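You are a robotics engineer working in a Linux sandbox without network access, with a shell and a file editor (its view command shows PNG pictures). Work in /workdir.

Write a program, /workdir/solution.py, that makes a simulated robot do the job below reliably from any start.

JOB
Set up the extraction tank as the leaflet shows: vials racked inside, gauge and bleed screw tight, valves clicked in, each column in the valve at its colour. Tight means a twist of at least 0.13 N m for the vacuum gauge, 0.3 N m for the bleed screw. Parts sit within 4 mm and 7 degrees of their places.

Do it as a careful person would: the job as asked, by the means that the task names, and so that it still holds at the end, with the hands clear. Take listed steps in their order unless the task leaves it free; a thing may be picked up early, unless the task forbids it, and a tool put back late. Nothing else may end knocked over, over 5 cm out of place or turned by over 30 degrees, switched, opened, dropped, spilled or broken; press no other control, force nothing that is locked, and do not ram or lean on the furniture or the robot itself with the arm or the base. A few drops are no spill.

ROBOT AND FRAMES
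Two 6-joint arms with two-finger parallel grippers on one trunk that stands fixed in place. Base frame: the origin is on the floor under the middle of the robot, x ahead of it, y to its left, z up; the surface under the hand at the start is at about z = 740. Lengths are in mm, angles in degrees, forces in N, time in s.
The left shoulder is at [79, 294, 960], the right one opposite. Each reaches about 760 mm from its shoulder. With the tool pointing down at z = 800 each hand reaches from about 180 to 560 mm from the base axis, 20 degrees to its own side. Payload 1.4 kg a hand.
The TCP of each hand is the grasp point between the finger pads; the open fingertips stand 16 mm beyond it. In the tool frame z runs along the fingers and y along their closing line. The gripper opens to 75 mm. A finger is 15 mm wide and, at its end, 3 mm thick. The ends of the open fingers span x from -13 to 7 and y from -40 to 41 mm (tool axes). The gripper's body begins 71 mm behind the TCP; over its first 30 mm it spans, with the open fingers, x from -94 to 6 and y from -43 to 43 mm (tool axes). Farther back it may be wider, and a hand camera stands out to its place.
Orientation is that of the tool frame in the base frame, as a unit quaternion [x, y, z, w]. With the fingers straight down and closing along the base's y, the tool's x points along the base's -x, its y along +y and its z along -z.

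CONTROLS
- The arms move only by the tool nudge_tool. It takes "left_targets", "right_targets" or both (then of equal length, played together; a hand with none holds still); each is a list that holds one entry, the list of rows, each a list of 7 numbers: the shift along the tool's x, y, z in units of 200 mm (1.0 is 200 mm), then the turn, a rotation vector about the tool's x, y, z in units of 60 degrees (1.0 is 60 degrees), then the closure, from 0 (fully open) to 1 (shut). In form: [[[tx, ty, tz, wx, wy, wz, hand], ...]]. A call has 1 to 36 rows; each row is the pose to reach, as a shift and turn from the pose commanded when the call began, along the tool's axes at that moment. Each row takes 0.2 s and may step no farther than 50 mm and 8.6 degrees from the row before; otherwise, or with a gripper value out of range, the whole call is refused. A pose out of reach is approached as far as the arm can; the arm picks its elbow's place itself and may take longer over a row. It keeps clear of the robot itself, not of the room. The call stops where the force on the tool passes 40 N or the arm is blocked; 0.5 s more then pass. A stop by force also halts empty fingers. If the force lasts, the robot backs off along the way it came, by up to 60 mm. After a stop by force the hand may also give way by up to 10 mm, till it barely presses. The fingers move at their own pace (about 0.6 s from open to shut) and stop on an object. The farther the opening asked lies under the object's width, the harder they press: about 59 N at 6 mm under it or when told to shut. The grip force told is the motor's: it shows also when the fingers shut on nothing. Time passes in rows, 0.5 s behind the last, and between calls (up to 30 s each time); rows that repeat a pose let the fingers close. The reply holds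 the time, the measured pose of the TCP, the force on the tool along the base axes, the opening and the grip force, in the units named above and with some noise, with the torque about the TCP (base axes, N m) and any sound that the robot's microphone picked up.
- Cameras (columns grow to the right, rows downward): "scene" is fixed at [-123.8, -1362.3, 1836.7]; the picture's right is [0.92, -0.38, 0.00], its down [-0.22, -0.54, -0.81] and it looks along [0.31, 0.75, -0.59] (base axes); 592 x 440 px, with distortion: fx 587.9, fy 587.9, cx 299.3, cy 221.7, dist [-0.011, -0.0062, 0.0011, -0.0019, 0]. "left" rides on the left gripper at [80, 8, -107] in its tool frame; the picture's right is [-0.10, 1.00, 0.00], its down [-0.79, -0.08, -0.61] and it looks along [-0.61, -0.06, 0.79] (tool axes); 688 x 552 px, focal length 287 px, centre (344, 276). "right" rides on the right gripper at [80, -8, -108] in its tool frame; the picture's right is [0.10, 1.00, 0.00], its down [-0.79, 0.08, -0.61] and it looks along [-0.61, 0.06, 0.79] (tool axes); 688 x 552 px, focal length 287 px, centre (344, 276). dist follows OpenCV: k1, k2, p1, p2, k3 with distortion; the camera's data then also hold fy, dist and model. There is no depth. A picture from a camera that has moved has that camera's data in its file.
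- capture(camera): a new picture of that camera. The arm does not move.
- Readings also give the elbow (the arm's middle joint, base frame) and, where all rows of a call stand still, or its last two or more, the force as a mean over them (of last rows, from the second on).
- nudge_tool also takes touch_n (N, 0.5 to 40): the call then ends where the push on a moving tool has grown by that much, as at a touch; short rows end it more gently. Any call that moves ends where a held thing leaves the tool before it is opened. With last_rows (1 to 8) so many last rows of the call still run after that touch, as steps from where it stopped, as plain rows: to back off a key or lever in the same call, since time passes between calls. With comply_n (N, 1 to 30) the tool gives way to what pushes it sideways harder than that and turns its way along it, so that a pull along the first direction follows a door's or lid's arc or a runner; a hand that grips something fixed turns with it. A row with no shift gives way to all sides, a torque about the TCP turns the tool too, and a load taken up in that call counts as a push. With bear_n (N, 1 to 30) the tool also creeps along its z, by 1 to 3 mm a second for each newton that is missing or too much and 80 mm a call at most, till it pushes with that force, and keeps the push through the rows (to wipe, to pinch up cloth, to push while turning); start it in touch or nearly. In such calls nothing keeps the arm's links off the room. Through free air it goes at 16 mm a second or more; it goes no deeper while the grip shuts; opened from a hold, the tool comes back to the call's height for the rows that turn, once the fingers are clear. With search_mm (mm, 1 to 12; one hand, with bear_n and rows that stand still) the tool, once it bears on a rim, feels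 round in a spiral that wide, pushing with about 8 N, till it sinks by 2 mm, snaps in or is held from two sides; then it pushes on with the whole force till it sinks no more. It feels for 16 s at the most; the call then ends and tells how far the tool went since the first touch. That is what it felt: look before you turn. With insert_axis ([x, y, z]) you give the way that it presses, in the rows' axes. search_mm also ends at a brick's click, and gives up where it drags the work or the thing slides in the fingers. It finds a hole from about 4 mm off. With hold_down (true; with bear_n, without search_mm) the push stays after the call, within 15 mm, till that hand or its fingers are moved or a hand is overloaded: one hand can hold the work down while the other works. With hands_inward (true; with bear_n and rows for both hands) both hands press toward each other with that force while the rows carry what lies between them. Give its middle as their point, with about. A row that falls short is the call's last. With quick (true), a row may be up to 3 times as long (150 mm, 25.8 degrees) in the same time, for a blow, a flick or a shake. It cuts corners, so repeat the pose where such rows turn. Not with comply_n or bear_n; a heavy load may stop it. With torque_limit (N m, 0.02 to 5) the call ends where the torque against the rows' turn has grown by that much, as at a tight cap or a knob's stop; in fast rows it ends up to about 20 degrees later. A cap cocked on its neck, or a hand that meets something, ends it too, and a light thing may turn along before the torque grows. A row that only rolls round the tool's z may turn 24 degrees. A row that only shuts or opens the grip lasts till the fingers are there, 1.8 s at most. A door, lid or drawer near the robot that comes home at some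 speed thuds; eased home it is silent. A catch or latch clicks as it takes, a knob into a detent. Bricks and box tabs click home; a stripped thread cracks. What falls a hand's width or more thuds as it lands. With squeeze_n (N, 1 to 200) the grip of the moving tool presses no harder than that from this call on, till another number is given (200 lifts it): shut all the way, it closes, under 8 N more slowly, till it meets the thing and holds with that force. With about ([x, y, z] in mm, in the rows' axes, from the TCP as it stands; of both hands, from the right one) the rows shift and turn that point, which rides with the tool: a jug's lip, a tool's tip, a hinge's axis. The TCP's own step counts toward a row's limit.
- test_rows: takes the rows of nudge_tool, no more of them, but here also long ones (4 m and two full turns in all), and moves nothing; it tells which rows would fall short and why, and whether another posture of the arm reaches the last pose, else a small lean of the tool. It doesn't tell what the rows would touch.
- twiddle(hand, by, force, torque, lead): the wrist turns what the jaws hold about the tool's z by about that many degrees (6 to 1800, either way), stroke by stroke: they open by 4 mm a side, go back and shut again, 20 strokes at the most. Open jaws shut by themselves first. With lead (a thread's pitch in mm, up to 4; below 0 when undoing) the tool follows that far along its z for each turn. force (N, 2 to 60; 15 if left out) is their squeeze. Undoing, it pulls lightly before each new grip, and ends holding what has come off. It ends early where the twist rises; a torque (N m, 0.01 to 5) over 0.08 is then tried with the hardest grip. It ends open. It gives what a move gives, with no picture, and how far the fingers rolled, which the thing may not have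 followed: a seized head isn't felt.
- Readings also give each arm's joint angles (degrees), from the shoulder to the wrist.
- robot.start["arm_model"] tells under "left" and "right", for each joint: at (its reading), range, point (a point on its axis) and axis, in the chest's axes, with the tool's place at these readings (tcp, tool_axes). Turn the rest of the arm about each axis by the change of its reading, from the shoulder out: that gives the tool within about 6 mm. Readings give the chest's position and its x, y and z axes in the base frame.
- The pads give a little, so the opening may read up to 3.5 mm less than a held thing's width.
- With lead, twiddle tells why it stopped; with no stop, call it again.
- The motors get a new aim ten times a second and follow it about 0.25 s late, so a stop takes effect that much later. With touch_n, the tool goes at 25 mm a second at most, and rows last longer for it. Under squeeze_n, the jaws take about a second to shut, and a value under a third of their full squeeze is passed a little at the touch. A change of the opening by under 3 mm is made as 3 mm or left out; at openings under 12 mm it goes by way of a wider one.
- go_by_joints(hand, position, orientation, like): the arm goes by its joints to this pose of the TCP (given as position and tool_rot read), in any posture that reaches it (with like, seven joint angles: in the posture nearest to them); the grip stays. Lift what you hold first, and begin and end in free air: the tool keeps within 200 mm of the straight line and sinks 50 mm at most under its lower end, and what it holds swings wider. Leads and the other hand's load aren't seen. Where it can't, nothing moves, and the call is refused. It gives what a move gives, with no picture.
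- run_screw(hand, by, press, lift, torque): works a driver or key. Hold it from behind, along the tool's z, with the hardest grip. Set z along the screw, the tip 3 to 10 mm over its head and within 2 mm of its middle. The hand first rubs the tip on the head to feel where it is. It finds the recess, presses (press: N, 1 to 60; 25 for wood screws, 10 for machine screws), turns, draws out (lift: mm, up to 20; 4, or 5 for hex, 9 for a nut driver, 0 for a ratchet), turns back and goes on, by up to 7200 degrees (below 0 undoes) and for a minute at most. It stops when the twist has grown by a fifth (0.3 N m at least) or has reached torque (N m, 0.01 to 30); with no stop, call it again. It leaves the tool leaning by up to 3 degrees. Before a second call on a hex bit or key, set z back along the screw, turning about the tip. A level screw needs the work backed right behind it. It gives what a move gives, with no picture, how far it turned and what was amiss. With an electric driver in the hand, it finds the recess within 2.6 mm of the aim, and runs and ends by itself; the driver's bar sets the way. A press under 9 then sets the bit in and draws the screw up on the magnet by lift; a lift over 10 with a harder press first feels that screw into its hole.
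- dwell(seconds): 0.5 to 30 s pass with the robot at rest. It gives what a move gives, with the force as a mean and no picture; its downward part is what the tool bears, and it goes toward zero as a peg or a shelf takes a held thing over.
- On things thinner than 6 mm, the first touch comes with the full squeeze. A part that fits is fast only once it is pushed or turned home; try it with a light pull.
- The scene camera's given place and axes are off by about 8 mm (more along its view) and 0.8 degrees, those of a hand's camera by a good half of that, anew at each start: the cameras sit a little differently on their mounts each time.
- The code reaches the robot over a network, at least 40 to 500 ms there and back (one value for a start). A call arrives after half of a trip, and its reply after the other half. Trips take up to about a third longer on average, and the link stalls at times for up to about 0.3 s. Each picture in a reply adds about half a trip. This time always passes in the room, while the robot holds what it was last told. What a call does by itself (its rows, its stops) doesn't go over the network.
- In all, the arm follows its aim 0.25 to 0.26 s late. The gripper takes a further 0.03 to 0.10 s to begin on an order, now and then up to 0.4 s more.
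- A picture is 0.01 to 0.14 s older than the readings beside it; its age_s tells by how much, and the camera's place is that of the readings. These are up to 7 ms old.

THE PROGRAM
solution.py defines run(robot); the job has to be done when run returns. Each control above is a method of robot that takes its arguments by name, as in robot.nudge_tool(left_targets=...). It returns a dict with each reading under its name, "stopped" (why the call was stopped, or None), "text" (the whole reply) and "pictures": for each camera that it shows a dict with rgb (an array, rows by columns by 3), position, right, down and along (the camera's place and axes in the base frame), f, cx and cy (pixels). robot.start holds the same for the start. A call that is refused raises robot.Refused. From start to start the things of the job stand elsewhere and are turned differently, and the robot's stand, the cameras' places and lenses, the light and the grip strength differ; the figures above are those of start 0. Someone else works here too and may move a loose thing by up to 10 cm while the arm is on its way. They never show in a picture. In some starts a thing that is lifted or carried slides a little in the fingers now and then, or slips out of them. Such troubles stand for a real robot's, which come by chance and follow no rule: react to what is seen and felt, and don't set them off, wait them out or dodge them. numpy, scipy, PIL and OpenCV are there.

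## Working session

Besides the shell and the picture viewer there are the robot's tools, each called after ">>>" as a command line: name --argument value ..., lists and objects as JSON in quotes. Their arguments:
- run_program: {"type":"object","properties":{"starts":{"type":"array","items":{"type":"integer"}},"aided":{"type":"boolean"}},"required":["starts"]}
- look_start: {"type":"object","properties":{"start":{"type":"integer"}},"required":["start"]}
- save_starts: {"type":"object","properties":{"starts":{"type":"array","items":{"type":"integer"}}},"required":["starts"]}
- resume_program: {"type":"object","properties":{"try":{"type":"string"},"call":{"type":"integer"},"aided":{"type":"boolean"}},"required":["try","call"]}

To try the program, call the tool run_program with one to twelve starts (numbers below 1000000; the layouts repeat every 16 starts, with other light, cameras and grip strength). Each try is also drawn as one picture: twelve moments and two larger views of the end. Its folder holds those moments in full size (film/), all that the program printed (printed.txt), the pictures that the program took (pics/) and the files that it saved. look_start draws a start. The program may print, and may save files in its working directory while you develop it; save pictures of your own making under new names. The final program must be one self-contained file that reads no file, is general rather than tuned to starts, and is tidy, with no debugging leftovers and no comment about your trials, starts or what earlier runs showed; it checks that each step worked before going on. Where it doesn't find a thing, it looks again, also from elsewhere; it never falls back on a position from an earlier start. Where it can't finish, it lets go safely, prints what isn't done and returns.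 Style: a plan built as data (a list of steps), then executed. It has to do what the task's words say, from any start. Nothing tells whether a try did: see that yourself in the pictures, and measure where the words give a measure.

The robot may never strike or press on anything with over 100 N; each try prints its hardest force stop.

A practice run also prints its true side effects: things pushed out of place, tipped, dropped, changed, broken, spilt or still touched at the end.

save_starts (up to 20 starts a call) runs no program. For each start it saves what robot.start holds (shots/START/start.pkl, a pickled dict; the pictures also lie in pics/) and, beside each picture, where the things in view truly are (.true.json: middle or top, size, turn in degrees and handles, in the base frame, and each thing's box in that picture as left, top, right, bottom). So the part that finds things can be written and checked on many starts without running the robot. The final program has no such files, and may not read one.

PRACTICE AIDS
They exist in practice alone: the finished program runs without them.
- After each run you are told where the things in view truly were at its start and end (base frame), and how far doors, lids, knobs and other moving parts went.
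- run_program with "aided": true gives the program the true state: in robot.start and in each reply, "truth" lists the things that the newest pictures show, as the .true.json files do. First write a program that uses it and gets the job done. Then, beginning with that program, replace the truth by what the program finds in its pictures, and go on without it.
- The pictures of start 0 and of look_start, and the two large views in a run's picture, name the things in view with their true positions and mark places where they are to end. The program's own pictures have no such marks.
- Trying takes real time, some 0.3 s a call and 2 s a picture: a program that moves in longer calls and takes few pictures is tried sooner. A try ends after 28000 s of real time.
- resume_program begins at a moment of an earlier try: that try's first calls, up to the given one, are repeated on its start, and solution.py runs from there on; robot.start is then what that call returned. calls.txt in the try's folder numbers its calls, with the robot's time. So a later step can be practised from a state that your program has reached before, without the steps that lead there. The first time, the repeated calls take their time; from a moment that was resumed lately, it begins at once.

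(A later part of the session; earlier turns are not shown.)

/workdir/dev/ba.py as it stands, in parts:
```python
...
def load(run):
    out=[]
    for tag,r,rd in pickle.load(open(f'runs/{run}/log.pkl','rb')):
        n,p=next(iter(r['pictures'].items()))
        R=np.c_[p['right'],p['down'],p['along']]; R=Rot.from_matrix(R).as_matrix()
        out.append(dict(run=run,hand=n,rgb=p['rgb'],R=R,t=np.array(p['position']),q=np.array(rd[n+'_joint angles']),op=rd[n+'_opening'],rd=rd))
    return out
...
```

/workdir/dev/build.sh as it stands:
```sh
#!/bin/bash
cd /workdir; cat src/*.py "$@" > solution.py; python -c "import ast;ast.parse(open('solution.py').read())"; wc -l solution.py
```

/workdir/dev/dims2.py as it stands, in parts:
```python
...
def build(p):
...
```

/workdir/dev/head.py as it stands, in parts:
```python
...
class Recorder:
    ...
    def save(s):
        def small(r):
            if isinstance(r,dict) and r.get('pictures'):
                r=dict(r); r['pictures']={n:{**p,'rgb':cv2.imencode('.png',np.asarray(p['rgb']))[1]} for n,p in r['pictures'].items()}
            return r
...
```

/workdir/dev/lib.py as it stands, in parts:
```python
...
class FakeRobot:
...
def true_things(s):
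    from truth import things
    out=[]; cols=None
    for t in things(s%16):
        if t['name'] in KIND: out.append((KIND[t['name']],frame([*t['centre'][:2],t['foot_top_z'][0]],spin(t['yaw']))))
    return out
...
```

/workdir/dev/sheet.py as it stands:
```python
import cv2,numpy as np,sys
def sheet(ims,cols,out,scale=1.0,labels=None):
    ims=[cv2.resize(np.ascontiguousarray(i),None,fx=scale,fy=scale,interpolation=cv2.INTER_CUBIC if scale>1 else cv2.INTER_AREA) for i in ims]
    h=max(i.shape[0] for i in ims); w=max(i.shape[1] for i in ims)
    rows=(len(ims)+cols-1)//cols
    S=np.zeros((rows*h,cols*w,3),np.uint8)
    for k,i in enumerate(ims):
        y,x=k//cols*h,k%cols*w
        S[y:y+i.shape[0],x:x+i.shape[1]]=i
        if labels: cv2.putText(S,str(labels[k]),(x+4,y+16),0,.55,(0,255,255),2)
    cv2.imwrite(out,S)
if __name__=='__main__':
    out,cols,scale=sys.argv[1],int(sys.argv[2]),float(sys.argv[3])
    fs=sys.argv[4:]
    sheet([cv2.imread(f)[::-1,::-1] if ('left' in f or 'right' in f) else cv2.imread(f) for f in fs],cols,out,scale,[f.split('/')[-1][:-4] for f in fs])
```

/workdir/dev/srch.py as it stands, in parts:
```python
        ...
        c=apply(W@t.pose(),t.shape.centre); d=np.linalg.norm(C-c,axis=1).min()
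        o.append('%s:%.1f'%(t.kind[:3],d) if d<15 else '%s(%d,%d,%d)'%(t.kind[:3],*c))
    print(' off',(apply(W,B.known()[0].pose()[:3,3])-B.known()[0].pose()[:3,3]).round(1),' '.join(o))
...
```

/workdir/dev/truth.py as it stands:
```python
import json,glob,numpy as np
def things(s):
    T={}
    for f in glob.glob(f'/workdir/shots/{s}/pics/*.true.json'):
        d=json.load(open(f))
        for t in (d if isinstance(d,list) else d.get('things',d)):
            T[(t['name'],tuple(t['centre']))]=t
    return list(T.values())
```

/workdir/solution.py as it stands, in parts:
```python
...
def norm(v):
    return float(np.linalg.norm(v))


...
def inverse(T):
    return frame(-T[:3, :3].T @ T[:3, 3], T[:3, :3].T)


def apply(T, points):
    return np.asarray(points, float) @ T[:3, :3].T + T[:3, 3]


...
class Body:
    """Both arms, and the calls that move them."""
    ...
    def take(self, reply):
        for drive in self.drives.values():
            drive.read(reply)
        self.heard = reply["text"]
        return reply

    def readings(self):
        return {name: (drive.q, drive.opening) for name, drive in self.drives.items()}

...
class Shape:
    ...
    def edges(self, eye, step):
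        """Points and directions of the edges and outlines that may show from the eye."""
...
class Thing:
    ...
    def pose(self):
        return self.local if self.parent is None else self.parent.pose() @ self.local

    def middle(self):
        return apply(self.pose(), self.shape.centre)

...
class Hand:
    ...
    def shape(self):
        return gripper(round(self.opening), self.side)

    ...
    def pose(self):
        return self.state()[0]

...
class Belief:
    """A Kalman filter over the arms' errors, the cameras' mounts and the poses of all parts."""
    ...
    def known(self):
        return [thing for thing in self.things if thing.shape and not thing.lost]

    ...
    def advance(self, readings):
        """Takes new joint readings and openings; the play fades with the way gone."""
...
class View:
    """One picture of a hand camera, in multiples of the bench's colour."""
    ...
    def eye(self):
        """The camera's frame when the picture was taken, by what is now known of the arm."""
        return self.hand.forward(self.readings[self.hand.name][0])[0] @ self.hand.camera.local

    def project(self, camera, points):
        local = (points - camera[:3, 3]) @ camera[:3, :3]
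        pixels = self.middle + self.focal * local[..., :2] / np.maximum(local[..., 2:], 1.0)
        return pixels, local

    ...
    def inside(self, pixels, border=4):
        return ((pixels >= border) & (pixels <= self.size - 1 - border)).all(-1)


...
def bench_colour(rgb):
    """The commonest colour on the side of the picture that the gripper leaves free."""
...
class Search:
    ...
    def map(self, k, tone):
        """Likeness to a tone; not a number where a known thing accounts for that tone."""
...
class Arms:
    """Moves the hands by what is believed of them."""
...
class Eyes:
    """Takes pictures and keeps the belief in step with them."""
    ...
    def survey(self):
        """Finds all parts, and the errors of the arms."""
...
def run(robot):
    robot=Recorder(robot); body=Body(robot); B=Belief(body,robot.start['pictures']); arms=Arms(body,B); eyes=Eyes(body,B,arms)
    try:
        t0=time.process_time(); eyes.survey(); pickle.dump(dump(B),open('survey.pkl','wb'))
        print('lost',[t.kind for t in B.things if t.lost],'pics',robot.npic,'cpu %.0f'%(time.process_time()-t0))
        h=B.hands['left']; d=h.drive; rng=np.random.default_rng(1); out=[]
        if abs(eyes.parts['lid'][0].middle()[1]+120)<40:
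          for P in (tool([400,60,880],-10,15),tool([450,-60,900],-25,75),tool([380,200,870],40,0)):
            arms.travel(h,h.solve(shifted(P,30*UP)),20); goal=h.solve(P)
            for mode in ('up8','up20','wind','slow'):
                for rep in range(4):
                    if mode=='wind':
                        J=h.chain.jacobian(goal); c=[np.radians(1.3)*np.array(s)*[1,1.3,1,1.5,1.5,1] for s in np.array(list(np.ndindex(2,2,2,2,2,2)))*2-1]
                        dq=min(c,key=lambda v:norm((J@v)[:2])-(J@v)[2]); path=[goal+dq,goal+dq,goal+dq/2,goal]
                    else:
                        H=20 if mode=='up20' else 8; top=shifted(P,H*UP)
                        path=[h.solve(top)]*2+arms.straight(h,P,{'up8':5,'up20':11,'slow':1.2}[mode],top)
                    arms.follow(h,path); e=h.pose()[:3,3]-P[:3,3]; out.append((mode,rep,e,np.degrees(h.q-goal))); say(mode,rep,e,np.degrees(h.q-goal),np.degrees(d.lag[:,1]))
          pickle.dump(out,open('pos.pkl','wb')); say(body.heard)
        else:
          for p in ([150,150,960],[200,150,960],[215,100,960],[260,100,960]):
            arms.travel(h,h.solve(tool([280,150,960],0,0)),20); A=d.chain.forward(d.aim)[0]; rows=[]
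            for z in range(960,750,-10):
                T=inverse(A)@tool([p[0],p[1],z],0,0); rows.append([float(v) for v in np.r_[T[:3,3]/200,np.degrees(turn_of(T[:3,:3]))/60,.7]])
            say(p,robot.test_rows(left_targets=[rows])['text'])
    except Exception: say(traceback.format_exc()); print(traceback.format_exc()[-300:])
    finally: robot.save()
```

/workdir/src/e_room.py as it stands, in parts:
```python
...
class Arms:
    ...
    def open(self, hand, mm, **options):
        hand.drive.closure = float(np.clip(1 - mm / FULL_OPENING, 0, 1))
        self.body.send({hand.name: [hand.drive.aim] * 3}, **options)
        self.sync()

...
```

>>> run_program --starts '[0,1,4,6,9,13,14,15]'

```text
start 0: the program ran to its end; ended at 226 s after 107 calls; force stops 0; side effects: none; picture: runs/008_start0/film.png
truly, at the start (base frame, mm): vacuum tank middle [592.0, -125.0, 788.0], turned -94.0 degrees; vial rack middle [350.0, -142.0, 775.0], turned -93.0 degrees; tank lid middle [470.0, -125.0, 758.0], turned -93.0 degrees; collection vial middle [338.0, -340.0, 778.0], turned -90.0 degrees; extraction column middle [411.0, 189.0, 775.0], turned -176.0 degrees; collection vial middle [386.0, -340.0, 778.0], turned -90.0 degrees; extraction column middle [299.0, 201.0, 775.0], turned 143.0 degrees; collection vial middle [434.0, -340.0, 778.0], turned -90.0 degrees; extraction column middle [609.0, 93.0, 775.0], turned -32.0 degrees; collection vial middle [482.0, -339.0, 778.0], turned -90.0 degrees; extraction column middle [407.0, 228.0, 775.0], turned 77.0 degrees; collection vial middle [530.0, -339.0, 778.0], turned -90.0 degrees; extraction column middle [392.0, 139.0, 781.0], turned -89.0 degrees; vacuum gauge middle [487.0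, -488.0, 756.0], turned -168.0 degrees; bleed screw middle [508.0, -401.0, 753.0], turned 106.0 degrees; flow valve middle [279.0, -4.0, 747.0], turned 172.0 degrees
truly, at the end (base frame, mm): vacuum tank middle [592.0, -125.0, 788.0], turned -94.0 degrees; vial rack middle [350.0, -142.0, 775.0], turned -93.0 degrees; tank lid middle [470.0, -125.0, 758.0], turned -93.0 degrees; collection vial middle [338.0, -340.0, 778.0], turned -90.0 degrees; extraction column middle [411.0, 189.0, 775.0], turned -176.0 degrees; collection vial middle [386.0, -340.0, 778.0], turned -90.0 degrees; extraction column middle [299.0, 201.0, 775.0], turned 143.0 degrees; collection vial middle [434.0, -340.0, 778.0], turned -90.0 degrees; extraction column middle [609.0, 93.0, 775.0], turned -32.0 degrees; collection vial middle [482.0, -339.0, 778.0], turned -90.0 degrees; extraction column middle [407.0, 228.0, 775.0], turned 77.0 degrees; collection vial middle [530.0, -339.0, 778.0], turned -90.0 degrees; extraction column middle [392.0, 139.0, 781.0], turned -89.0 degrees; vacuum gauge middle [487.0, -488.0, 756.0], turned -168.0 degrees; bleed screw middle [508.0, -401.0, 753.0], turned 106.0 degrees; flow valve middle [279.0, -4.0, 747.0], turned 172.0 degrees
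lost [] pics 26 cpu 34

start 1: the program ran to its end; ended at 74 s after 34 calls; force stops 0; side effects: none; picture: runs/008_start1/film.png
truly, at the start (base frame, mm): vacuum tank middle [617.0, -206.0, 788.0], turned -91.0 degrees; vial rack middle [351.0, -259.0, 775.0], turned -91.0 degrees; tank lid middle [473.0, -241.0, 758.0], turned -91.0 degrees; collection vial middle [456.0, -426.0, 778.0], turned -89.0 degrees; extraction column middle [521.0, 105.0, 775.0], turned -29.0 degrees; collection vial middle [504.0, -424.0, 778.0], turned -89.0 degrees; extraction column middle [331.0, 112.0, 775.0], turned 133.0 degrees; collection vial middle [552.0, -423.0, 778.0], turned -89.0 degrees; extraction column middle [690.0, -13.0, 775.0], turned -163.0 degrees; collection vial middle [600.0, -422.0, 778.0], turned -89.0 degrees; extraction column middle [417.0, 42.0, 781.0], turned -90.0 degrees; collection vial middle [648.0, -421.0, 778.0], turned -89.0 degrees; extraction column middle [562.0, 112.0, 775.0], turned 23.0 degrees; vacuum gauge middle [397.0, -492.0, 756.0], turned -100.0 degrees; bleed screw middle [475.0, -519.0, 753.0], turned 163.0 degrees; flow valve middle [344.0, 1.0, 747.0], turned -170.0 degrees
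truly, at the end (base frame, mm): vacuum tank middle [617.0, -206.0, 788.0], turned -91.0 degrees; vial rack middle [351.0, -259.0, 775.0], turned -91.0 degrees; tank lid middle [473.0, -241.0, 758.0], turned -91.0 degrees; collection vial middle [456.0, -426.0, 778.0], turned -89.0 degrees; extraction column middle [521.0, 105.0, 775.0], turned -29.0 degrees; collection vial middle [504.0, -424.0, 778.0], turned -89.0 degrees; extraction column middle [331.0, 112.0, 775.0], turned 133.0 degrees; collection vial middle [552.0, -423.0, 778.0], turned -89.0 degrees; extraction column middle [690.0, -13.0, 775.0], turned -163.0 degrees; collection vial middle [600.0, -422.0, 778.0], turned -89.0 degrees; extraction column middle [417.0, 42.0, 781.0], turned -90.0 degrees; collection vial middle [648.0, -421.0, 778.0], turned -89.0 degrees; extraction column middle [562.0, 112.0, 775.0], turned 23.0 degrees; vacuum gauge middle [397.0, -492.0, 756.0], turned -100.0 degrees; bleed screw middle [475.0, -519.0, 753.0], turned 163.0 degrees; flow valve middle [344.0, 1.0, 747.0], turned -170.0 degrees
lost [] pics 12 cpu 16

start 4: the program ran to its end; ended at 76 s after 34 calls; force stops 0; side effects: none; picture: runs/008_start4/film.png
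truly, at the start (base frame, mm): vacuum tank middle [501.0, -217.0, 788.0], turned -92.0 degrees; vial rack middle [269.0, -230.0, 775.0], turned -79.0 degrees; tank lid middle [392.0, -220.0, 758.0], turned -90.0 degrees; collection vial middle [269.0, -412.0, 778.0], turned -90.0 degrees; extraction column middle [444.0, 127.0, 775.0], turned 11.0 degrees; collection vial middle [317.0, -412.0, 778.0], turned -90.0 degrees; extraction column middle [242.0, 107.0, 775.0], turned 107.0 degrees; collection vial middle [365.0, -412.0, 778.0], turned -90.0 degrees; extraction column middle [537.0, 115.0, 775.0], turned 146.0 degrees; collection vial middle [413.0, -412.0, 778.0], turned -90.0 degrees; extraction column middle [373.0, 126.0, 775.0], turned 168.0 degrees; collection vial middle [461.0, -412.0, 778.0], turned -90.0 degrees; extraction column middle [365.0, 42.0, 781.0], turned -90.0 degrees; vacuum gauge middle [422.0, -575.0, 756.0], turned -5.0 degrees; bleed screw middle [520.0, -520.0, 753.0], turned 134.0 degrees; flow valve middle [220.0, -25.0, 747.0], turned 43.0 degrees
truly, at the end (base frame, mm): vacuum tank middle [501.0, -217.0, 788.0], turned -92.0 degrees; vial rack middle [269.0, -230.0, 775.0], turned -79.0 degrees; tank lid middle [392.0, -220.0, 758.0], turned -90.0 degrees; collection vial middle [269.0, -412.0, 778.0], turned -90.0 degrees; extraction column middle [444.0, 127.0, 775.0], turned 11.0 degrees; collection vial middle [317.0, -412.0, 778.0], turned -90.0 degrees; extraction column middle [242.0, 107.0, 775.0], turned 107.0 degrees; collection vial middle [365.0, -412.0, 778.0], turned -90.0 degrees; extraction column middle [537.0, 115.0, 775.0], turned 146.0 degrees; collection vial middle [413.0, -412.0, 778.0],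 turned -90.0 degrees; extraction column middle [373.0, 126.0, 775.0], turned 168.0 degrees; collection vial middle [461.0, -412.0, 778.0], turned -90.0 degrees; extraction column middle [365.0, 42.0, 781.0], turned -90.0 degrees; vacuum gauge middle [422.0, -575.0, 756.0], turned -5.0 degrees; bleed screw middle [520.0, -520.0, 753.0], turned 134.0 degrees; flow valve middle [220.0, -25.0, 747.0], turned 43.0 degrees
lost [] pics 12 cpu 15

start 6: the program ran to its end; ended at 258 s after 107 calls; force stops 0; side effects: none; picture: runs/008_start6/film.png
truly, at the start (base frame, mm): vacuum tank middle [587.0, -130.0, 788.0], turned -96.0 degrees; vial rack middle [329.0, -152.0, 775.0], turned -86.0 degrees; tank lid middle [433.0, -144.0, 758.0], turned -95.0 degrees; collection vial middle [319.0, -312.0, 778.0], turned -90.0 degrees; extraction column middle [563.0, 183.0, 775.0], turned 27.0 degrees; collection vial middle [367.0, -312.0, 778.0], turned -90.0 degrees; extraction column middle [319.0, 142.0, 781.0], turned -90.0 degrees; collection vial middle [415.0, -312.0, 778.0], turned -90.0 degrees; extraction column middle [588.0, 234.0, 775.0], turned 41.0 degrees; collection vial middle [463.0, -312.0, 778.0], turned -90.0 degrees; extraction column middle [352.0, 192.0, 748.0], turned 18.0 degrees; collection vial middle [511.0, -312.0, 778.0], turned -90.0 degrees; extraction column middle [415.0, 142.0, 781.0], turned -90.0 degrees; vacuum gauge middle [470.0, -481.0, 756.0], turned -48.0 degrees; bleed screw middle [482.0, -401.0, 753.0], turned 59.0 degrees; flow valve middle [300.0, 24.0, 747.0], turned 85.0 degrees
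truly, at the end (base frame, mm): vacuum tank middle [587.0, -130.0, 788.0], turned -96.0 degrees; vial rack middle [329.0, -152.0, 775.0], turned -86.0 degrees; tank lid middle [433.0, -144.0, 758.0], turned -95.0 degrees; collection vial middle [319.0, -312.0, 778.0], turned -90.0 degrees; extraction column middle [563.0, 183.0, 775.0], turned 27.0 degrees; collection vial middle [367.0, -312.0, 778.0], turned -90.0 degrees; extraction column middle [319.0, 142.0, 781.0], turned -90.0 degrees; collection vial middle [415.0, -312.0, 778.0], turned -90.0 degrees; extraction column middle [588.0, 234.0, 775.0], turned 41.0 degrees; collection vial middle [463.0, -312.0, 778.0], turned -90.0 degrees; extraction column middle [352.0, 192.0, 748.0], turned 18.0 degrees; collection vial middle [511.0, -312.0, 778.0], turned -90.0 degrees; extraction column middle [415.0, 142.0, 781.0], turned -90.0 degrees; vacuum gauge middle [470.0, -481.0, 756.0], turned -48.0 degrees; bleed screw middle [482.0, -401.0, 753.0], turned 59.0 degrees; flow valve middle [463.0, 207.0, 747.0], turned -110.0 degrees
lost [] pics 26 cpu 34

start 9: the program ran to its end; ended at 66 s after 34 calls; force stops 0; side effects: none; picture: runs/008_start9/film.png
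truly, at the start (base frame, mm): vacuum tank middle [601.0, -31.0, 788.0], turned 87.0 degrees; vial rack middle [315.0, -55.0, 775.0], turned -96.0 degrees; tank lid middle [443.0, -41.0, 758.0], turned -85.0 degrees; collection vial middle [325.0, -222.0, 778.0], turned -91.0 degrees; extraction column middle [596.0, 247.0, 775.0], turned 106.0 degrees; collection vial middle [373.0, -223.0, 778.0], turned -91.0 degrees; extraction column middle [284.0, 337.0, 775.0], turned 13.0 degrees; collection vial middle [421.0, -224.0, 778.0], turned -91.0 degrees; extraction column middle [558.0, 303.0, 775.0], turned -159.0 degrees; collection vial middle [469.0, -225.0, 778.0], turned -91.0 degrees; extraction column middle [357.0, 298.0, 775.0], turned -167.0 degrees; collection vial middle [517.0, -226.0, 778.0], turned -91.0 degrees; extraction column middle [415.0, 242.0, 781.0], turned -90.0 degrees; vacuum gauge middle [433.0, -341.0, 756.0], turned 176.0 degrees; bleed screw middle [552.0, -345.0, 753.0], turned 66.0 degrees; flow valve middle [277.0, 165.0, 747.0], turned -99.0 degrees
truly, at the end (base frame, mm): vacuum tank middle [601.0, -31.0, 788.0], turned 87.0 degrees; vial rack middle [315.0, -55.0, 775.0], turned -96.0 degrees; tank lid middle [443.0, -41.0, 758.0], turned -85.0 degrees; collection vial middle [325.0, -222.0, 778.0], turned -91.0 degrees; extraction column middle [596.0, 247.0, 775.0], turned 106.0 degrees; collection vial middle [373.0, -223.0, 778.0], turned -91.0 degrees; extraction column middle [284.0, 337.0, 775.0], turned 13.0 degrees; collection vial middle [421.0, -224.0, 778.0], turned -91.0 degrees; extraction column middle [558.0, 303.0, 775.0], turned -159.0 degrees; collection vial middle [469.0, -225.0, 778.0], turned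 -91.0 degrees; extraction column middle [357.0, 298.0, 775.0], turned -167.0 degrees; collection vial middle [517.0, -226.0, 778.0], turned -91.0 degrees; extraction column middle [415.0, 242.0, 781.0], turned -90.0 degrees; vacuum gauge middle [433.0, -341.0, 756.0], turned 176.0 degrees; bleed screw middle [552.0, -345.0, 753.0], turned 66.0 degrees; flow valve middle [277.0, 165.0, 747.0], turned -99.0 degrees
lost [] pics 12 cpu 16

start 13: the program ran to its end; ended at 251 s after 110 calls; force stops 0; side effects: none; picture: runs/008_start13/film.png
truly, at the start (base frame, mm): vacuum tank middle [482.0, -157.0, 788.0], turned -94.0 degrees; vial rack middle [221.0, -184.0, 775.0], turned -84.0 degrees; tank lid middle [322.0, -158.0, 758.0], turned -90.0 degrees; collection vial middle [256.0, -363.0, 778.0], turned -89.0 degrees; extraction column middle [363.0, 92.0, 781.0], turned -90.0 degrees; collection vial middle [304.0, -362.0, 778.0], turned -89.0 degrees; extraction column middle [196.0, 138.0, 775.0], turned -106.0 degrees; collection vial middle [352.0, -361.0, 778.0], turned -89.0 degrees; extraction column middle [477.0, 99.0, 775.0], turned 122.0 degrees; collection vial middle [400.0, -360.0, 778.0], turned -89.0 degrees; extraction column middle [297.0, 157.0, 775.0], turned -11.0 degrees; collection vial middle [448.0, -359.0, 778.0], turned -89.0 degrees; extraction column middle [426.0, 178.0, 775.0], turned -169.0 degrees; vacuum gauge middle [282.0, -487.0, 756.0], turned 175.0 degrees; bleed screw middle [493.0, -453.0, 753.0], turned -94.0 degrees; flow valve middle [231.0, 51.0, 747.0], turned -173.0 degrees
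truly, at the end (base frame, mm): vacuum tank middle [482.0, -157.0, 788.0], turned -94.0 degrees; vial rack middle [221.0, -184.0, 775.0], turned -84.0 degrees; tank lid middle [322.0, -158.0, 758.0], turned -90.0 degrees; collection vial middle [256.0, -363.0, 778.0], turned -89.0 degrees; extraction column middle [363.0, 92.0, 781.0], turned -90.0 degrees; collection vial middle [304.0, -362.0, 778.0], turned -89.0 degrees; extraction column middle [196.0, 138.0, 775.0], turned -106.0 degrees; collection vial middle [352.0, -361.0, 778.0], turned -89.0 degrees; extraction column middle [477.0, 99.0, 775.0], turned 122.0 degrees; collection vial middle [400.0, -360.0, 778.0], turned -89.0 degrees; extraction column middle [297.0, 157.0, 775.0], turned -11.0 degrees; collection vial middle [448.0, -359.0, 778.0], turned -89.0 degrees; extraction column middle [426.0, 178.0, 775.0], turned -169.0 degrees; vacuum gauge middle [282.0, -487.0, 756.0], turned 175.0 degrees; bleed screw middle [493.0, -453.0, 753.0], turned -94.0 degrees; flow valve middle [231.0, 51.0, 747.0], turned -173.0 degrees
lost ['valve', 'yellow'] pics 27 cpu 38

start 14: the program ran to its end; ended at 144 s after 64 calls; force stops 0; side effects: none; picture: runs/008_start14/film.png
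truly, at the start (base frame, mm): vacuum tank middle [650.0, -166.0, 788.0], turned -95.0 degrees; vial rack middle [397.0, -181.0, 775.0], turned -95.0 degrees; tank lid middle [492.0, -170.0, 758.0], turned -90.0 degrees; collection vial middle [343.0, -364.0, 778.0], turned -91.0 degrees; extraction column middle [525.0, 116.0, 775.0], turned -67.0 degrees; collection vial middle [391.0, -365.0, 778.0], turned -91.0 degrees; extraction column middle [368.0, 171.0, 775.0], turned 118.0 degrees; collection vial middle [439.0, -366.0, 778.0], turned -91.0 degrees; extraction column middle [597.0, 144.0, 775.0], turned -114.0 degrees; collection vial middle [487.0, -367.0, 778.0], turned -91.0 degrees; extraction column middle [473.0, 163.0, 775.0], turned 57.0 degrees; collection vial middle [535.0, -369.0, 778.0], turned -91.0 degrees; extraction column middle [465.0, 92.0, 781.0], turned -90.0 degrees; vacuum gauge middle [417.0, -476.0, 756.0], turned 10.0 degrees; bleed screw middle [502.0, -452.0, 753.0], turned -169.0 degrees; flow valve middle [345.0, 39.0, 747.0], turned 85.0 degrees
truly, at the end (base frame, mm): vacuum tank middle [650.0, -166.0, 788.0], turned -95.0 degrees; vial rack middle [397.0, -181.0, 775.0], turned -95.0 degrees; tank lid middle [492.0, -170.0, 758.0], turned -90.0 degrees; collection vial middle [343.0, -364.0, 778.0], turned -91.0 degrees; collection vial middle [391.0, -365.0, 778.0], turned -91.0 degrees; extraction column middle [368.0, 171.0, 775.0], turned 118.0 degrees; collection vial middle [439.0, -366.0, 778.0], turned -91.0 degrees; collection vial middle [487.0, -367.0, 778.0], turned -91.0 degrees; collection vial middle [535.0, -369.0, 778.0], turned -91.0 degrees; vacuum gauge middle [417.0, -476.0, 756.0], turned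 10.0 degrees; bleed screw middle [502.0, -452.0, 753.0], turned -169.0 degrees; flow valve middle [345.0, 39.0, 747.0], turned 85.0 degrees; flow valve middle [391.0, 50.0, 747.0], turned -46.0 degrees; flow valve middle [516.0, -12.0, 747.0], turned 1.0 degrees; flow valve middle [609.0, 27.0, 762.0], turned -95.0 degrees; flow valve middle [553.0, -57.0, 747.0], turned 161.0 degrees
lost [] pics 26 cpu 35

start 15: the program ran to its end; ended at 229 s after 107 calls; force stops 0; side effects: none; picture: runs/008_start15/film.png
truly, at the start (base frame, mm): vacuum tank middle [617.0, -74.0, 788.0], turned -92.0 degrees; vial rack middle [357.0, -67.0, 775.0], turned -90.0 degrees; tank lid middle [494.0, -91.0, 758.0], turned 96.0 degrees; collection vial middle [362.0, -283.0, 778.0], turned -84.0 degrees; extraction column middle [622.0, 235.0, 775.0], turned -155.0 degrees; collection vial middle [410.0, -278.0, 778.0], turned -84.0 degrees; extraction column middle [356.0, 255.0, 775.0], turned -30.0 degrees; collection vial middle [457.0, -273.0, 778.0], turned -84.0 degrees; extraction column middle [530.0, 145.0, 760.0], turned -21.0 degrees; collection vial middle [505.0, -268.0, 778.0], turned -84.0 degrees; extraction column middle [541.0, 248.0, 775.0], turned -79.0 degrees; collection vial middle [553.0, -262.0, 778.0], turned -84.0 degrees; extraction column middle [465.0, 192.0, 781.0], turned -90.0 degrees; vacuum gauge middle [354.0, -352.0, 756.0], turned -74.0 degrees; bleed screw middle [461.0, -398.0, 753.0], turned -82.0 degrees; flow valve middle [385.0, 153.0, 747.0], turned 147.0 degrees
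truly, at the end (base frame, mm): vacuum tank middle [617.0, -74.0, 788.0], turned -92.0 degrees; vial rack middle [357.0, -67.0, 775.0], turned -90.0 degrees; tank lid middle [494.0, -91.0, 758.0], turned 96.0 degrees; collection vial middle [362.0, -283.0, 778.0], turned -84.0 degrees; extraction column middle [622.0, 235.0, 775.0], turned -155.0 degrees; collection vial middle [410.0, -278.0, 778.0], turned -84.0 degrees; extraction column middle [356.0, 255.0, 775.0], turned -30.0 degrees; collection vial middle [457.0, -273.0, 778.0], turned -84.0 degrees; collection vial middle [505.0, -268.0, 778.0], turned -84.0 degrees; extraction column middle [541.0, 248.0, 775.0], turned -79.0 degrees; collection vial middle [553.0, -262.0, 778.0], turned -84.0 degrees; vacuum gauge middle [354.0, -352.0, 756.0], turned -74.0 degrees; bleed screw middle [461.0, -398.0, 753.0], turned -82.0 degrees; flow valve middle [633.0, 103.0, 747.0], turned -3.0 degrees; column stand middle [465.0, 192.0, 748.0], turned -90.0 degrees; filter funnel middle [396.0, 328.0, 772.0], turned -90.0 degrees
lost ['valve'] pics 26 cpu 33
```

```bash
cd /workdir; export OPENBLAS_NUM_THREADS=1; cut -c1-330 runs/008_start1/log.txt; head -c 0 /dev/null; python - <<'E'
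import pickle,numpy as np
np.set_printoptions(precision=1,suppress=True,linewidth=190)
D=[pickle.load(open(f'/workdir/runs/008_start{s}/pos.pkl','rb')) for s in (0,6,13,15)]
E=np.array([[o[2] for o in d] for d in D]).reshape(4,3,4,4,3); Q=np.array([[o[3] for o in d] for d in D]).reshape(4,3,4,4,6)
for m,name in enumerate(('up8','up20','wind','slow')):
    print(name,'xy err by pose x rep',np.sqrt((E[:,:,m,:,:2]**2).sum(-1).mean(0)).ravel(),'z',np.sqrt((E[:,:,m,1:,2]**2).mean()).round(1),'joints',(100*np.sqrt((Q[:,:,m,1:]**2).mean((0,1,2)))).round())
E
sed -n 1,16p runs/008_start0/log.txt; tail -1 runs/008_start0/log.txt | cut -c1-900
```

```text
[150, 150, 960] left hand would fall short: row 10, 11, 12, 13, 14, 15, 16, 17, 18, 19, 20, 21 (row 10: the arm would meet the robot's body; short by 6.0 mm and 0.0 degrees; no clear posture reaches the last pose from here)
[200, 150, 960] every row is in reach
[215, 100, 960] every row is in reach
[260, 100, 960] every row is in reach
up8 xy err by pose x rep [1.6 1.4 1.3 1.8 0.7 1.6 1.2 1.2 1.7 1.5 0.7 1.3] z 2.2 joints [ 9. 22. 26. 32. 12. 14.]
up20 xy err by pose x rep [0.9 1.  1.5 1.5 1.1 0.9 1.9 1.8 1.1 0.8 1.1 1.3] z 1.2 joints [10. 27. 35. 28. 13. 14.]
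wind xy err by pose x rep [1.1 0.9 1.5 1.5 1.8 1.6 2.4 1.3 1.3 0.8 1.5 1.8] z 1.7 joints [13. 30. 32. 32. 15. 19.]
slow xy err by pose x rep [1.9 1.3 0.9 0.4 1.5 1.6 1.1 1.2 1.2 0.8 0.7 0.7] z 1.3 joints [ 9. 15. 22. 34. 15. 14.]
up8 0 [0.07 1.48 1.4 ] [-0.14 -0.38  0.26 -0.05  0.03 -0.16] [0.4  0.98 0.45 0.6  0.43 0.4 ]
up8 1 [ 0.47  0.1  -0.32] [-0.03  0.02  0.04 -0.14  0.05  0.07] [0.42 0.98 0.45 0.59 0.43 0.38]
up8 2 [-0.44 -0.97 -0.29] [ 0.07  0.06 -0.03 -0.05 -0.22 -0.05] [0.41 0.97 0.45 0.58 0.34 0.37]
up8 3 [-0.63 -0.04  0.26] [ 0.02 -0.22  0.28 -0.17 -0.08  0.12] [0.41 0.98 0.44 0.58 0.36 0.34]
up20 0 [-0.57  0.05  1.21] [ 0.02 -0.22  0.05  0.11 -0.07  0.03] [0.41 0.99 0.44 0.58 0.36 0.35]
up20 1 [-0.15  0.24  0.71] [ 0.01 -0.13  0.04  0.04  0.05  0.02] [0.41 1.   0.44 0.58 0.36 0.35]
up20 2 [ 0.45 -0.08  0.13] [ 0.    0.14 -0.24  0.14  0.02 -0.13] [0.41 0.99 0.45 0.59 0.37 0.34]
up20 3 [-0.05  0.46 -1.63] [-0.07  0.14  0.16 -0.18 -0.08 -0.01] [0.41 0.99 0.44 0.58 0.36 0.35]
wind 0 [0.58 0.01 0.22] [ 0.08  0.12 -0.25  0.14  0.28 -0.07] [0.41 0.98 0.45 0.59 0.37 0.35]
wind 1 [-0.15  0.24  0.11] [-0.06 -0.14  0.19 -0.15 -0.15 -0.  ] [0.41 0.99 0.44 0.58 0.37 0.35]
wind 2 [ 0.95 -1.48  0.28] [ 0.16  0.26 -0.47  0.11  0.15  0.08] [0.42 0.98 0.46 0.59 0.37 0.35]
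wind 3 [ 0.32  1.6  -1.27] [-0.2   0.21 -0.05  0.12 -0.07 -0.23] [0.41 0.97 0.46 0.59 0.37 0.36]
slow 0 [-2.45  0.07 -2.47] [ 0.22  0.12  0.36 -0.01  0.07  0.14] [0.34 0.96 0.45 0.59 0.35 0.35]
slow 1 [ 0.39 -0.56  1.81] [-0.09 -0.13 -0.22  0.14 -0.33 -0.04] [0.32 0.97 0.46 0.6  0.28 0.34]
slow 2 [-0.14  0.04  0.99] [-0.02 -0.13 -0.04  0.12 -0.05  0.19] [0.32 0.97 0.46 0.6  0.29 0.3 ]
slow 3 [ 0.4  -0.06  0.41] [ 0.06  0.02 -0.12  0.05  0.17 -0.  ] [0.32 0.97 0.47 0.61 0.28 0.3 ]
chest axes: [[1.0, 0.0, 0.0], [0.0, 1.0, 0.0], [0.0, 0.0, 1.0]]
```

```bash
cd /workdir; export OPENBLAS_NUM_THREADS=1
cat > dev/rep.py <<'E'
from lib import *
import time
from truth import things as truth_things
class End(Exception): pass
class Replay:
    Refused=KeyError
    def __init__(s,run):
        s.start,s.calls=pickle.load(open(f'/workdir/runs/{run}/calls.pkl','rb')); s.k=0; s.npic=0
    def __getattr__(s,name):
        def call(**k):
            if s.k>=len(s.calls): raise End()
            n,k0,r=s.calls[s.k][:3]; s.k+=1
            if n!=name: raise End('diverged at %d: %s for %s'%(s.k,name,n))
            s.npic+=name=='capture'
            return full(r)
        return call
def full(r):
    if r.get('pictures'): r=dict(r); r['pictures']={n:{**p,'rgb':cv2.imdecode(p['rgb'],-1)} for n,p in r['pictures'].items()}
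    return r
def setup(robot):
    body=Body(robot); B=Belief(body,robot.start['pictures']); arms=Arms(body,B); return body,B,arms,Eyes(body,B,arms)
def shots_of(run):
    "(hand, picture, readings) of every capture"
    R=Replay(run); body=Body(R); out=[]
    for c in R.calls:
        n,k,r=c[:3]
        if isinstance(r,str) or n=='test_rows': continue
        if n=='capture': out.append((k['camera'],full(r)['pictures'][k['camera']],c[3] if len(c)>3 else body.readings()))
        else: body.take(r)
    return R.start,out
def offline_survey(run):
    start,S=shots_of(run); body,B,arms,eyes=setup(FakeRobot(start)); V=[]; left=list(S)
    def views_of(hand,looks,origin=(0,0)):
        for _ in looks:
            if not left or left[0][0]!=hand.name: return
            n,p,r=left.pop(0); eyes.greys[n].append(bench_colour(np.asarray(p['rgb'],np.float32)))
            V.append(View(hand,p,r,np.median(eyes.greys[n],axis=0))); yield V[-1]
    eyes.views_of=views_of; eyes.survey(); return B,eyes,V
def wire(view,B,things,s=2,gain=150):
    B.advance(view.readings); eye=view.hand.camera.pose()
    im=np.ascontiguousarray(cv2.resize(np.clip(view.image*gain,0,255).astype(np.uint8)[...,::-1],None,fx=s,fy=s,interpolation=cv2.INTER_CUBIC))
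    for t in things:
        T=t.pose(); pts=t.shape.edges(apply(inverse(T),eye[:3,3]),3)[0]; px,l=view.project(eye,apply(T,pts))
        for p in px[(l[:,2]>30)&view.inside(px)]: cv2.circle(im,tuple(np.round(((p+.5)*s-.5)*16).astype(int)),10,(0,255,0),-1,cv2.LINE_AA,4)
    return np.ascontiguousarray(im[::-1,::-1])
def compare(B,s):
    TT=truth_things(s%16); C=np.array([t['centre'] for t in TT]); lid=B.things[2]
    W=[T for k,T in true_things(s) if k=='lid'][0]@inverse(lid.pose()); o=[]
    for t in B.things[2:]:
        if t.lost: o.append(t.kind[:3]+':LOST'); continue
        c=apply(W,t.middle()); d=np.linalg.norm(C-c,axis=1).min()
        if d>4 and t.kind not in('strip','tray'): o.append('%s:%.1f'%(t.kind[:3],d) if d<15 else '%s(%d,%d,%d)'%(t.kind[:3],*c))
    return ' '.join(o)
E
cat > dev/t.py <<'E'
from rep import *
f0=Eyes.find
def find(self,things,views,zone):
    r=f0(self,things,views,zone); print('  views',len(views),'lost',[t.kind for t in r]); return r
Eyes.find=find
for s in map(int,sys.argv[1:]):
    B,eyes,V=offline_survey(f'008_start{s}'); print(s,compare(B,s),[ (n,np.ptp(g,axis=0).round()) for n,g in eyes.greys.items()])
    ims=[wire(v,B,B.known(),1) for v in V if v.hand.side>0]; sheet([i[200:] for i in ims[1:7]],2,f'v/s{s}.png')
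E
(python dev/t.py 0 6 14 > v/o1 &  python dev/t.py 13 15 > v/o2; wait); cat v/o1 v/o2
```

```text
  views 12 lost ['tray']
  views 12 lost []
  views 26 lost []
  views 26 lost []
0 val(510,71,760) val(329,22,746) val(462,70,760) val(365,70,760) pur:14.1 [('left', array([20., 20., 18.], dtype=float32)), ('right', array([22., 20., 19.], dtype=float32))]
  views 12 lost ['tray']
  views 12 lost []
  views 26 lost []
  views 26 lost []
6 val(408,18,745) val(464,208,744) val(414,70,760) val(595,81,741) yel(320,156,775) gre:4.9 [('left', array([63., 57., 45.], dtype=float32)), ('right', array([32., 30., 27.], dtype=float32))]
  views 12 lost []
  views 12 lost []
14 val(553,-56,745) val(390,50,745) val(609,27,761) val(515,-11,745) val:9.6 [('left', array([32., 32., 25.], dtype=float32)), ('right', array([39., 37., 33.], dtype=float32))]
  views 12 lost ['rack']
  views 12 lost ['valve', 'yellow']
  views 25 lost []
  views 25 lost ['valve', 'yellow']
13 val(361,20,760) val(508,47,746) val(313,20,760) val(265,20,761) val:LOST red:11.8 yel:LOST [('left', array([93., 99., 97.], dtype=float32)), ('right', array([110., 106.,  98.], dtype=float32))]
  views 12 lost []
  views 12 lost ['valve']
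  views 26 lost []
  views 26 lost ['valve']
15 val(471,89,745) val(632,104,745) val(463,120,760) val:LOST [('left', array([40., 34., 27.], dtype=float32)), ('right', array([28., 26., 24.], dtype=float32))]
```

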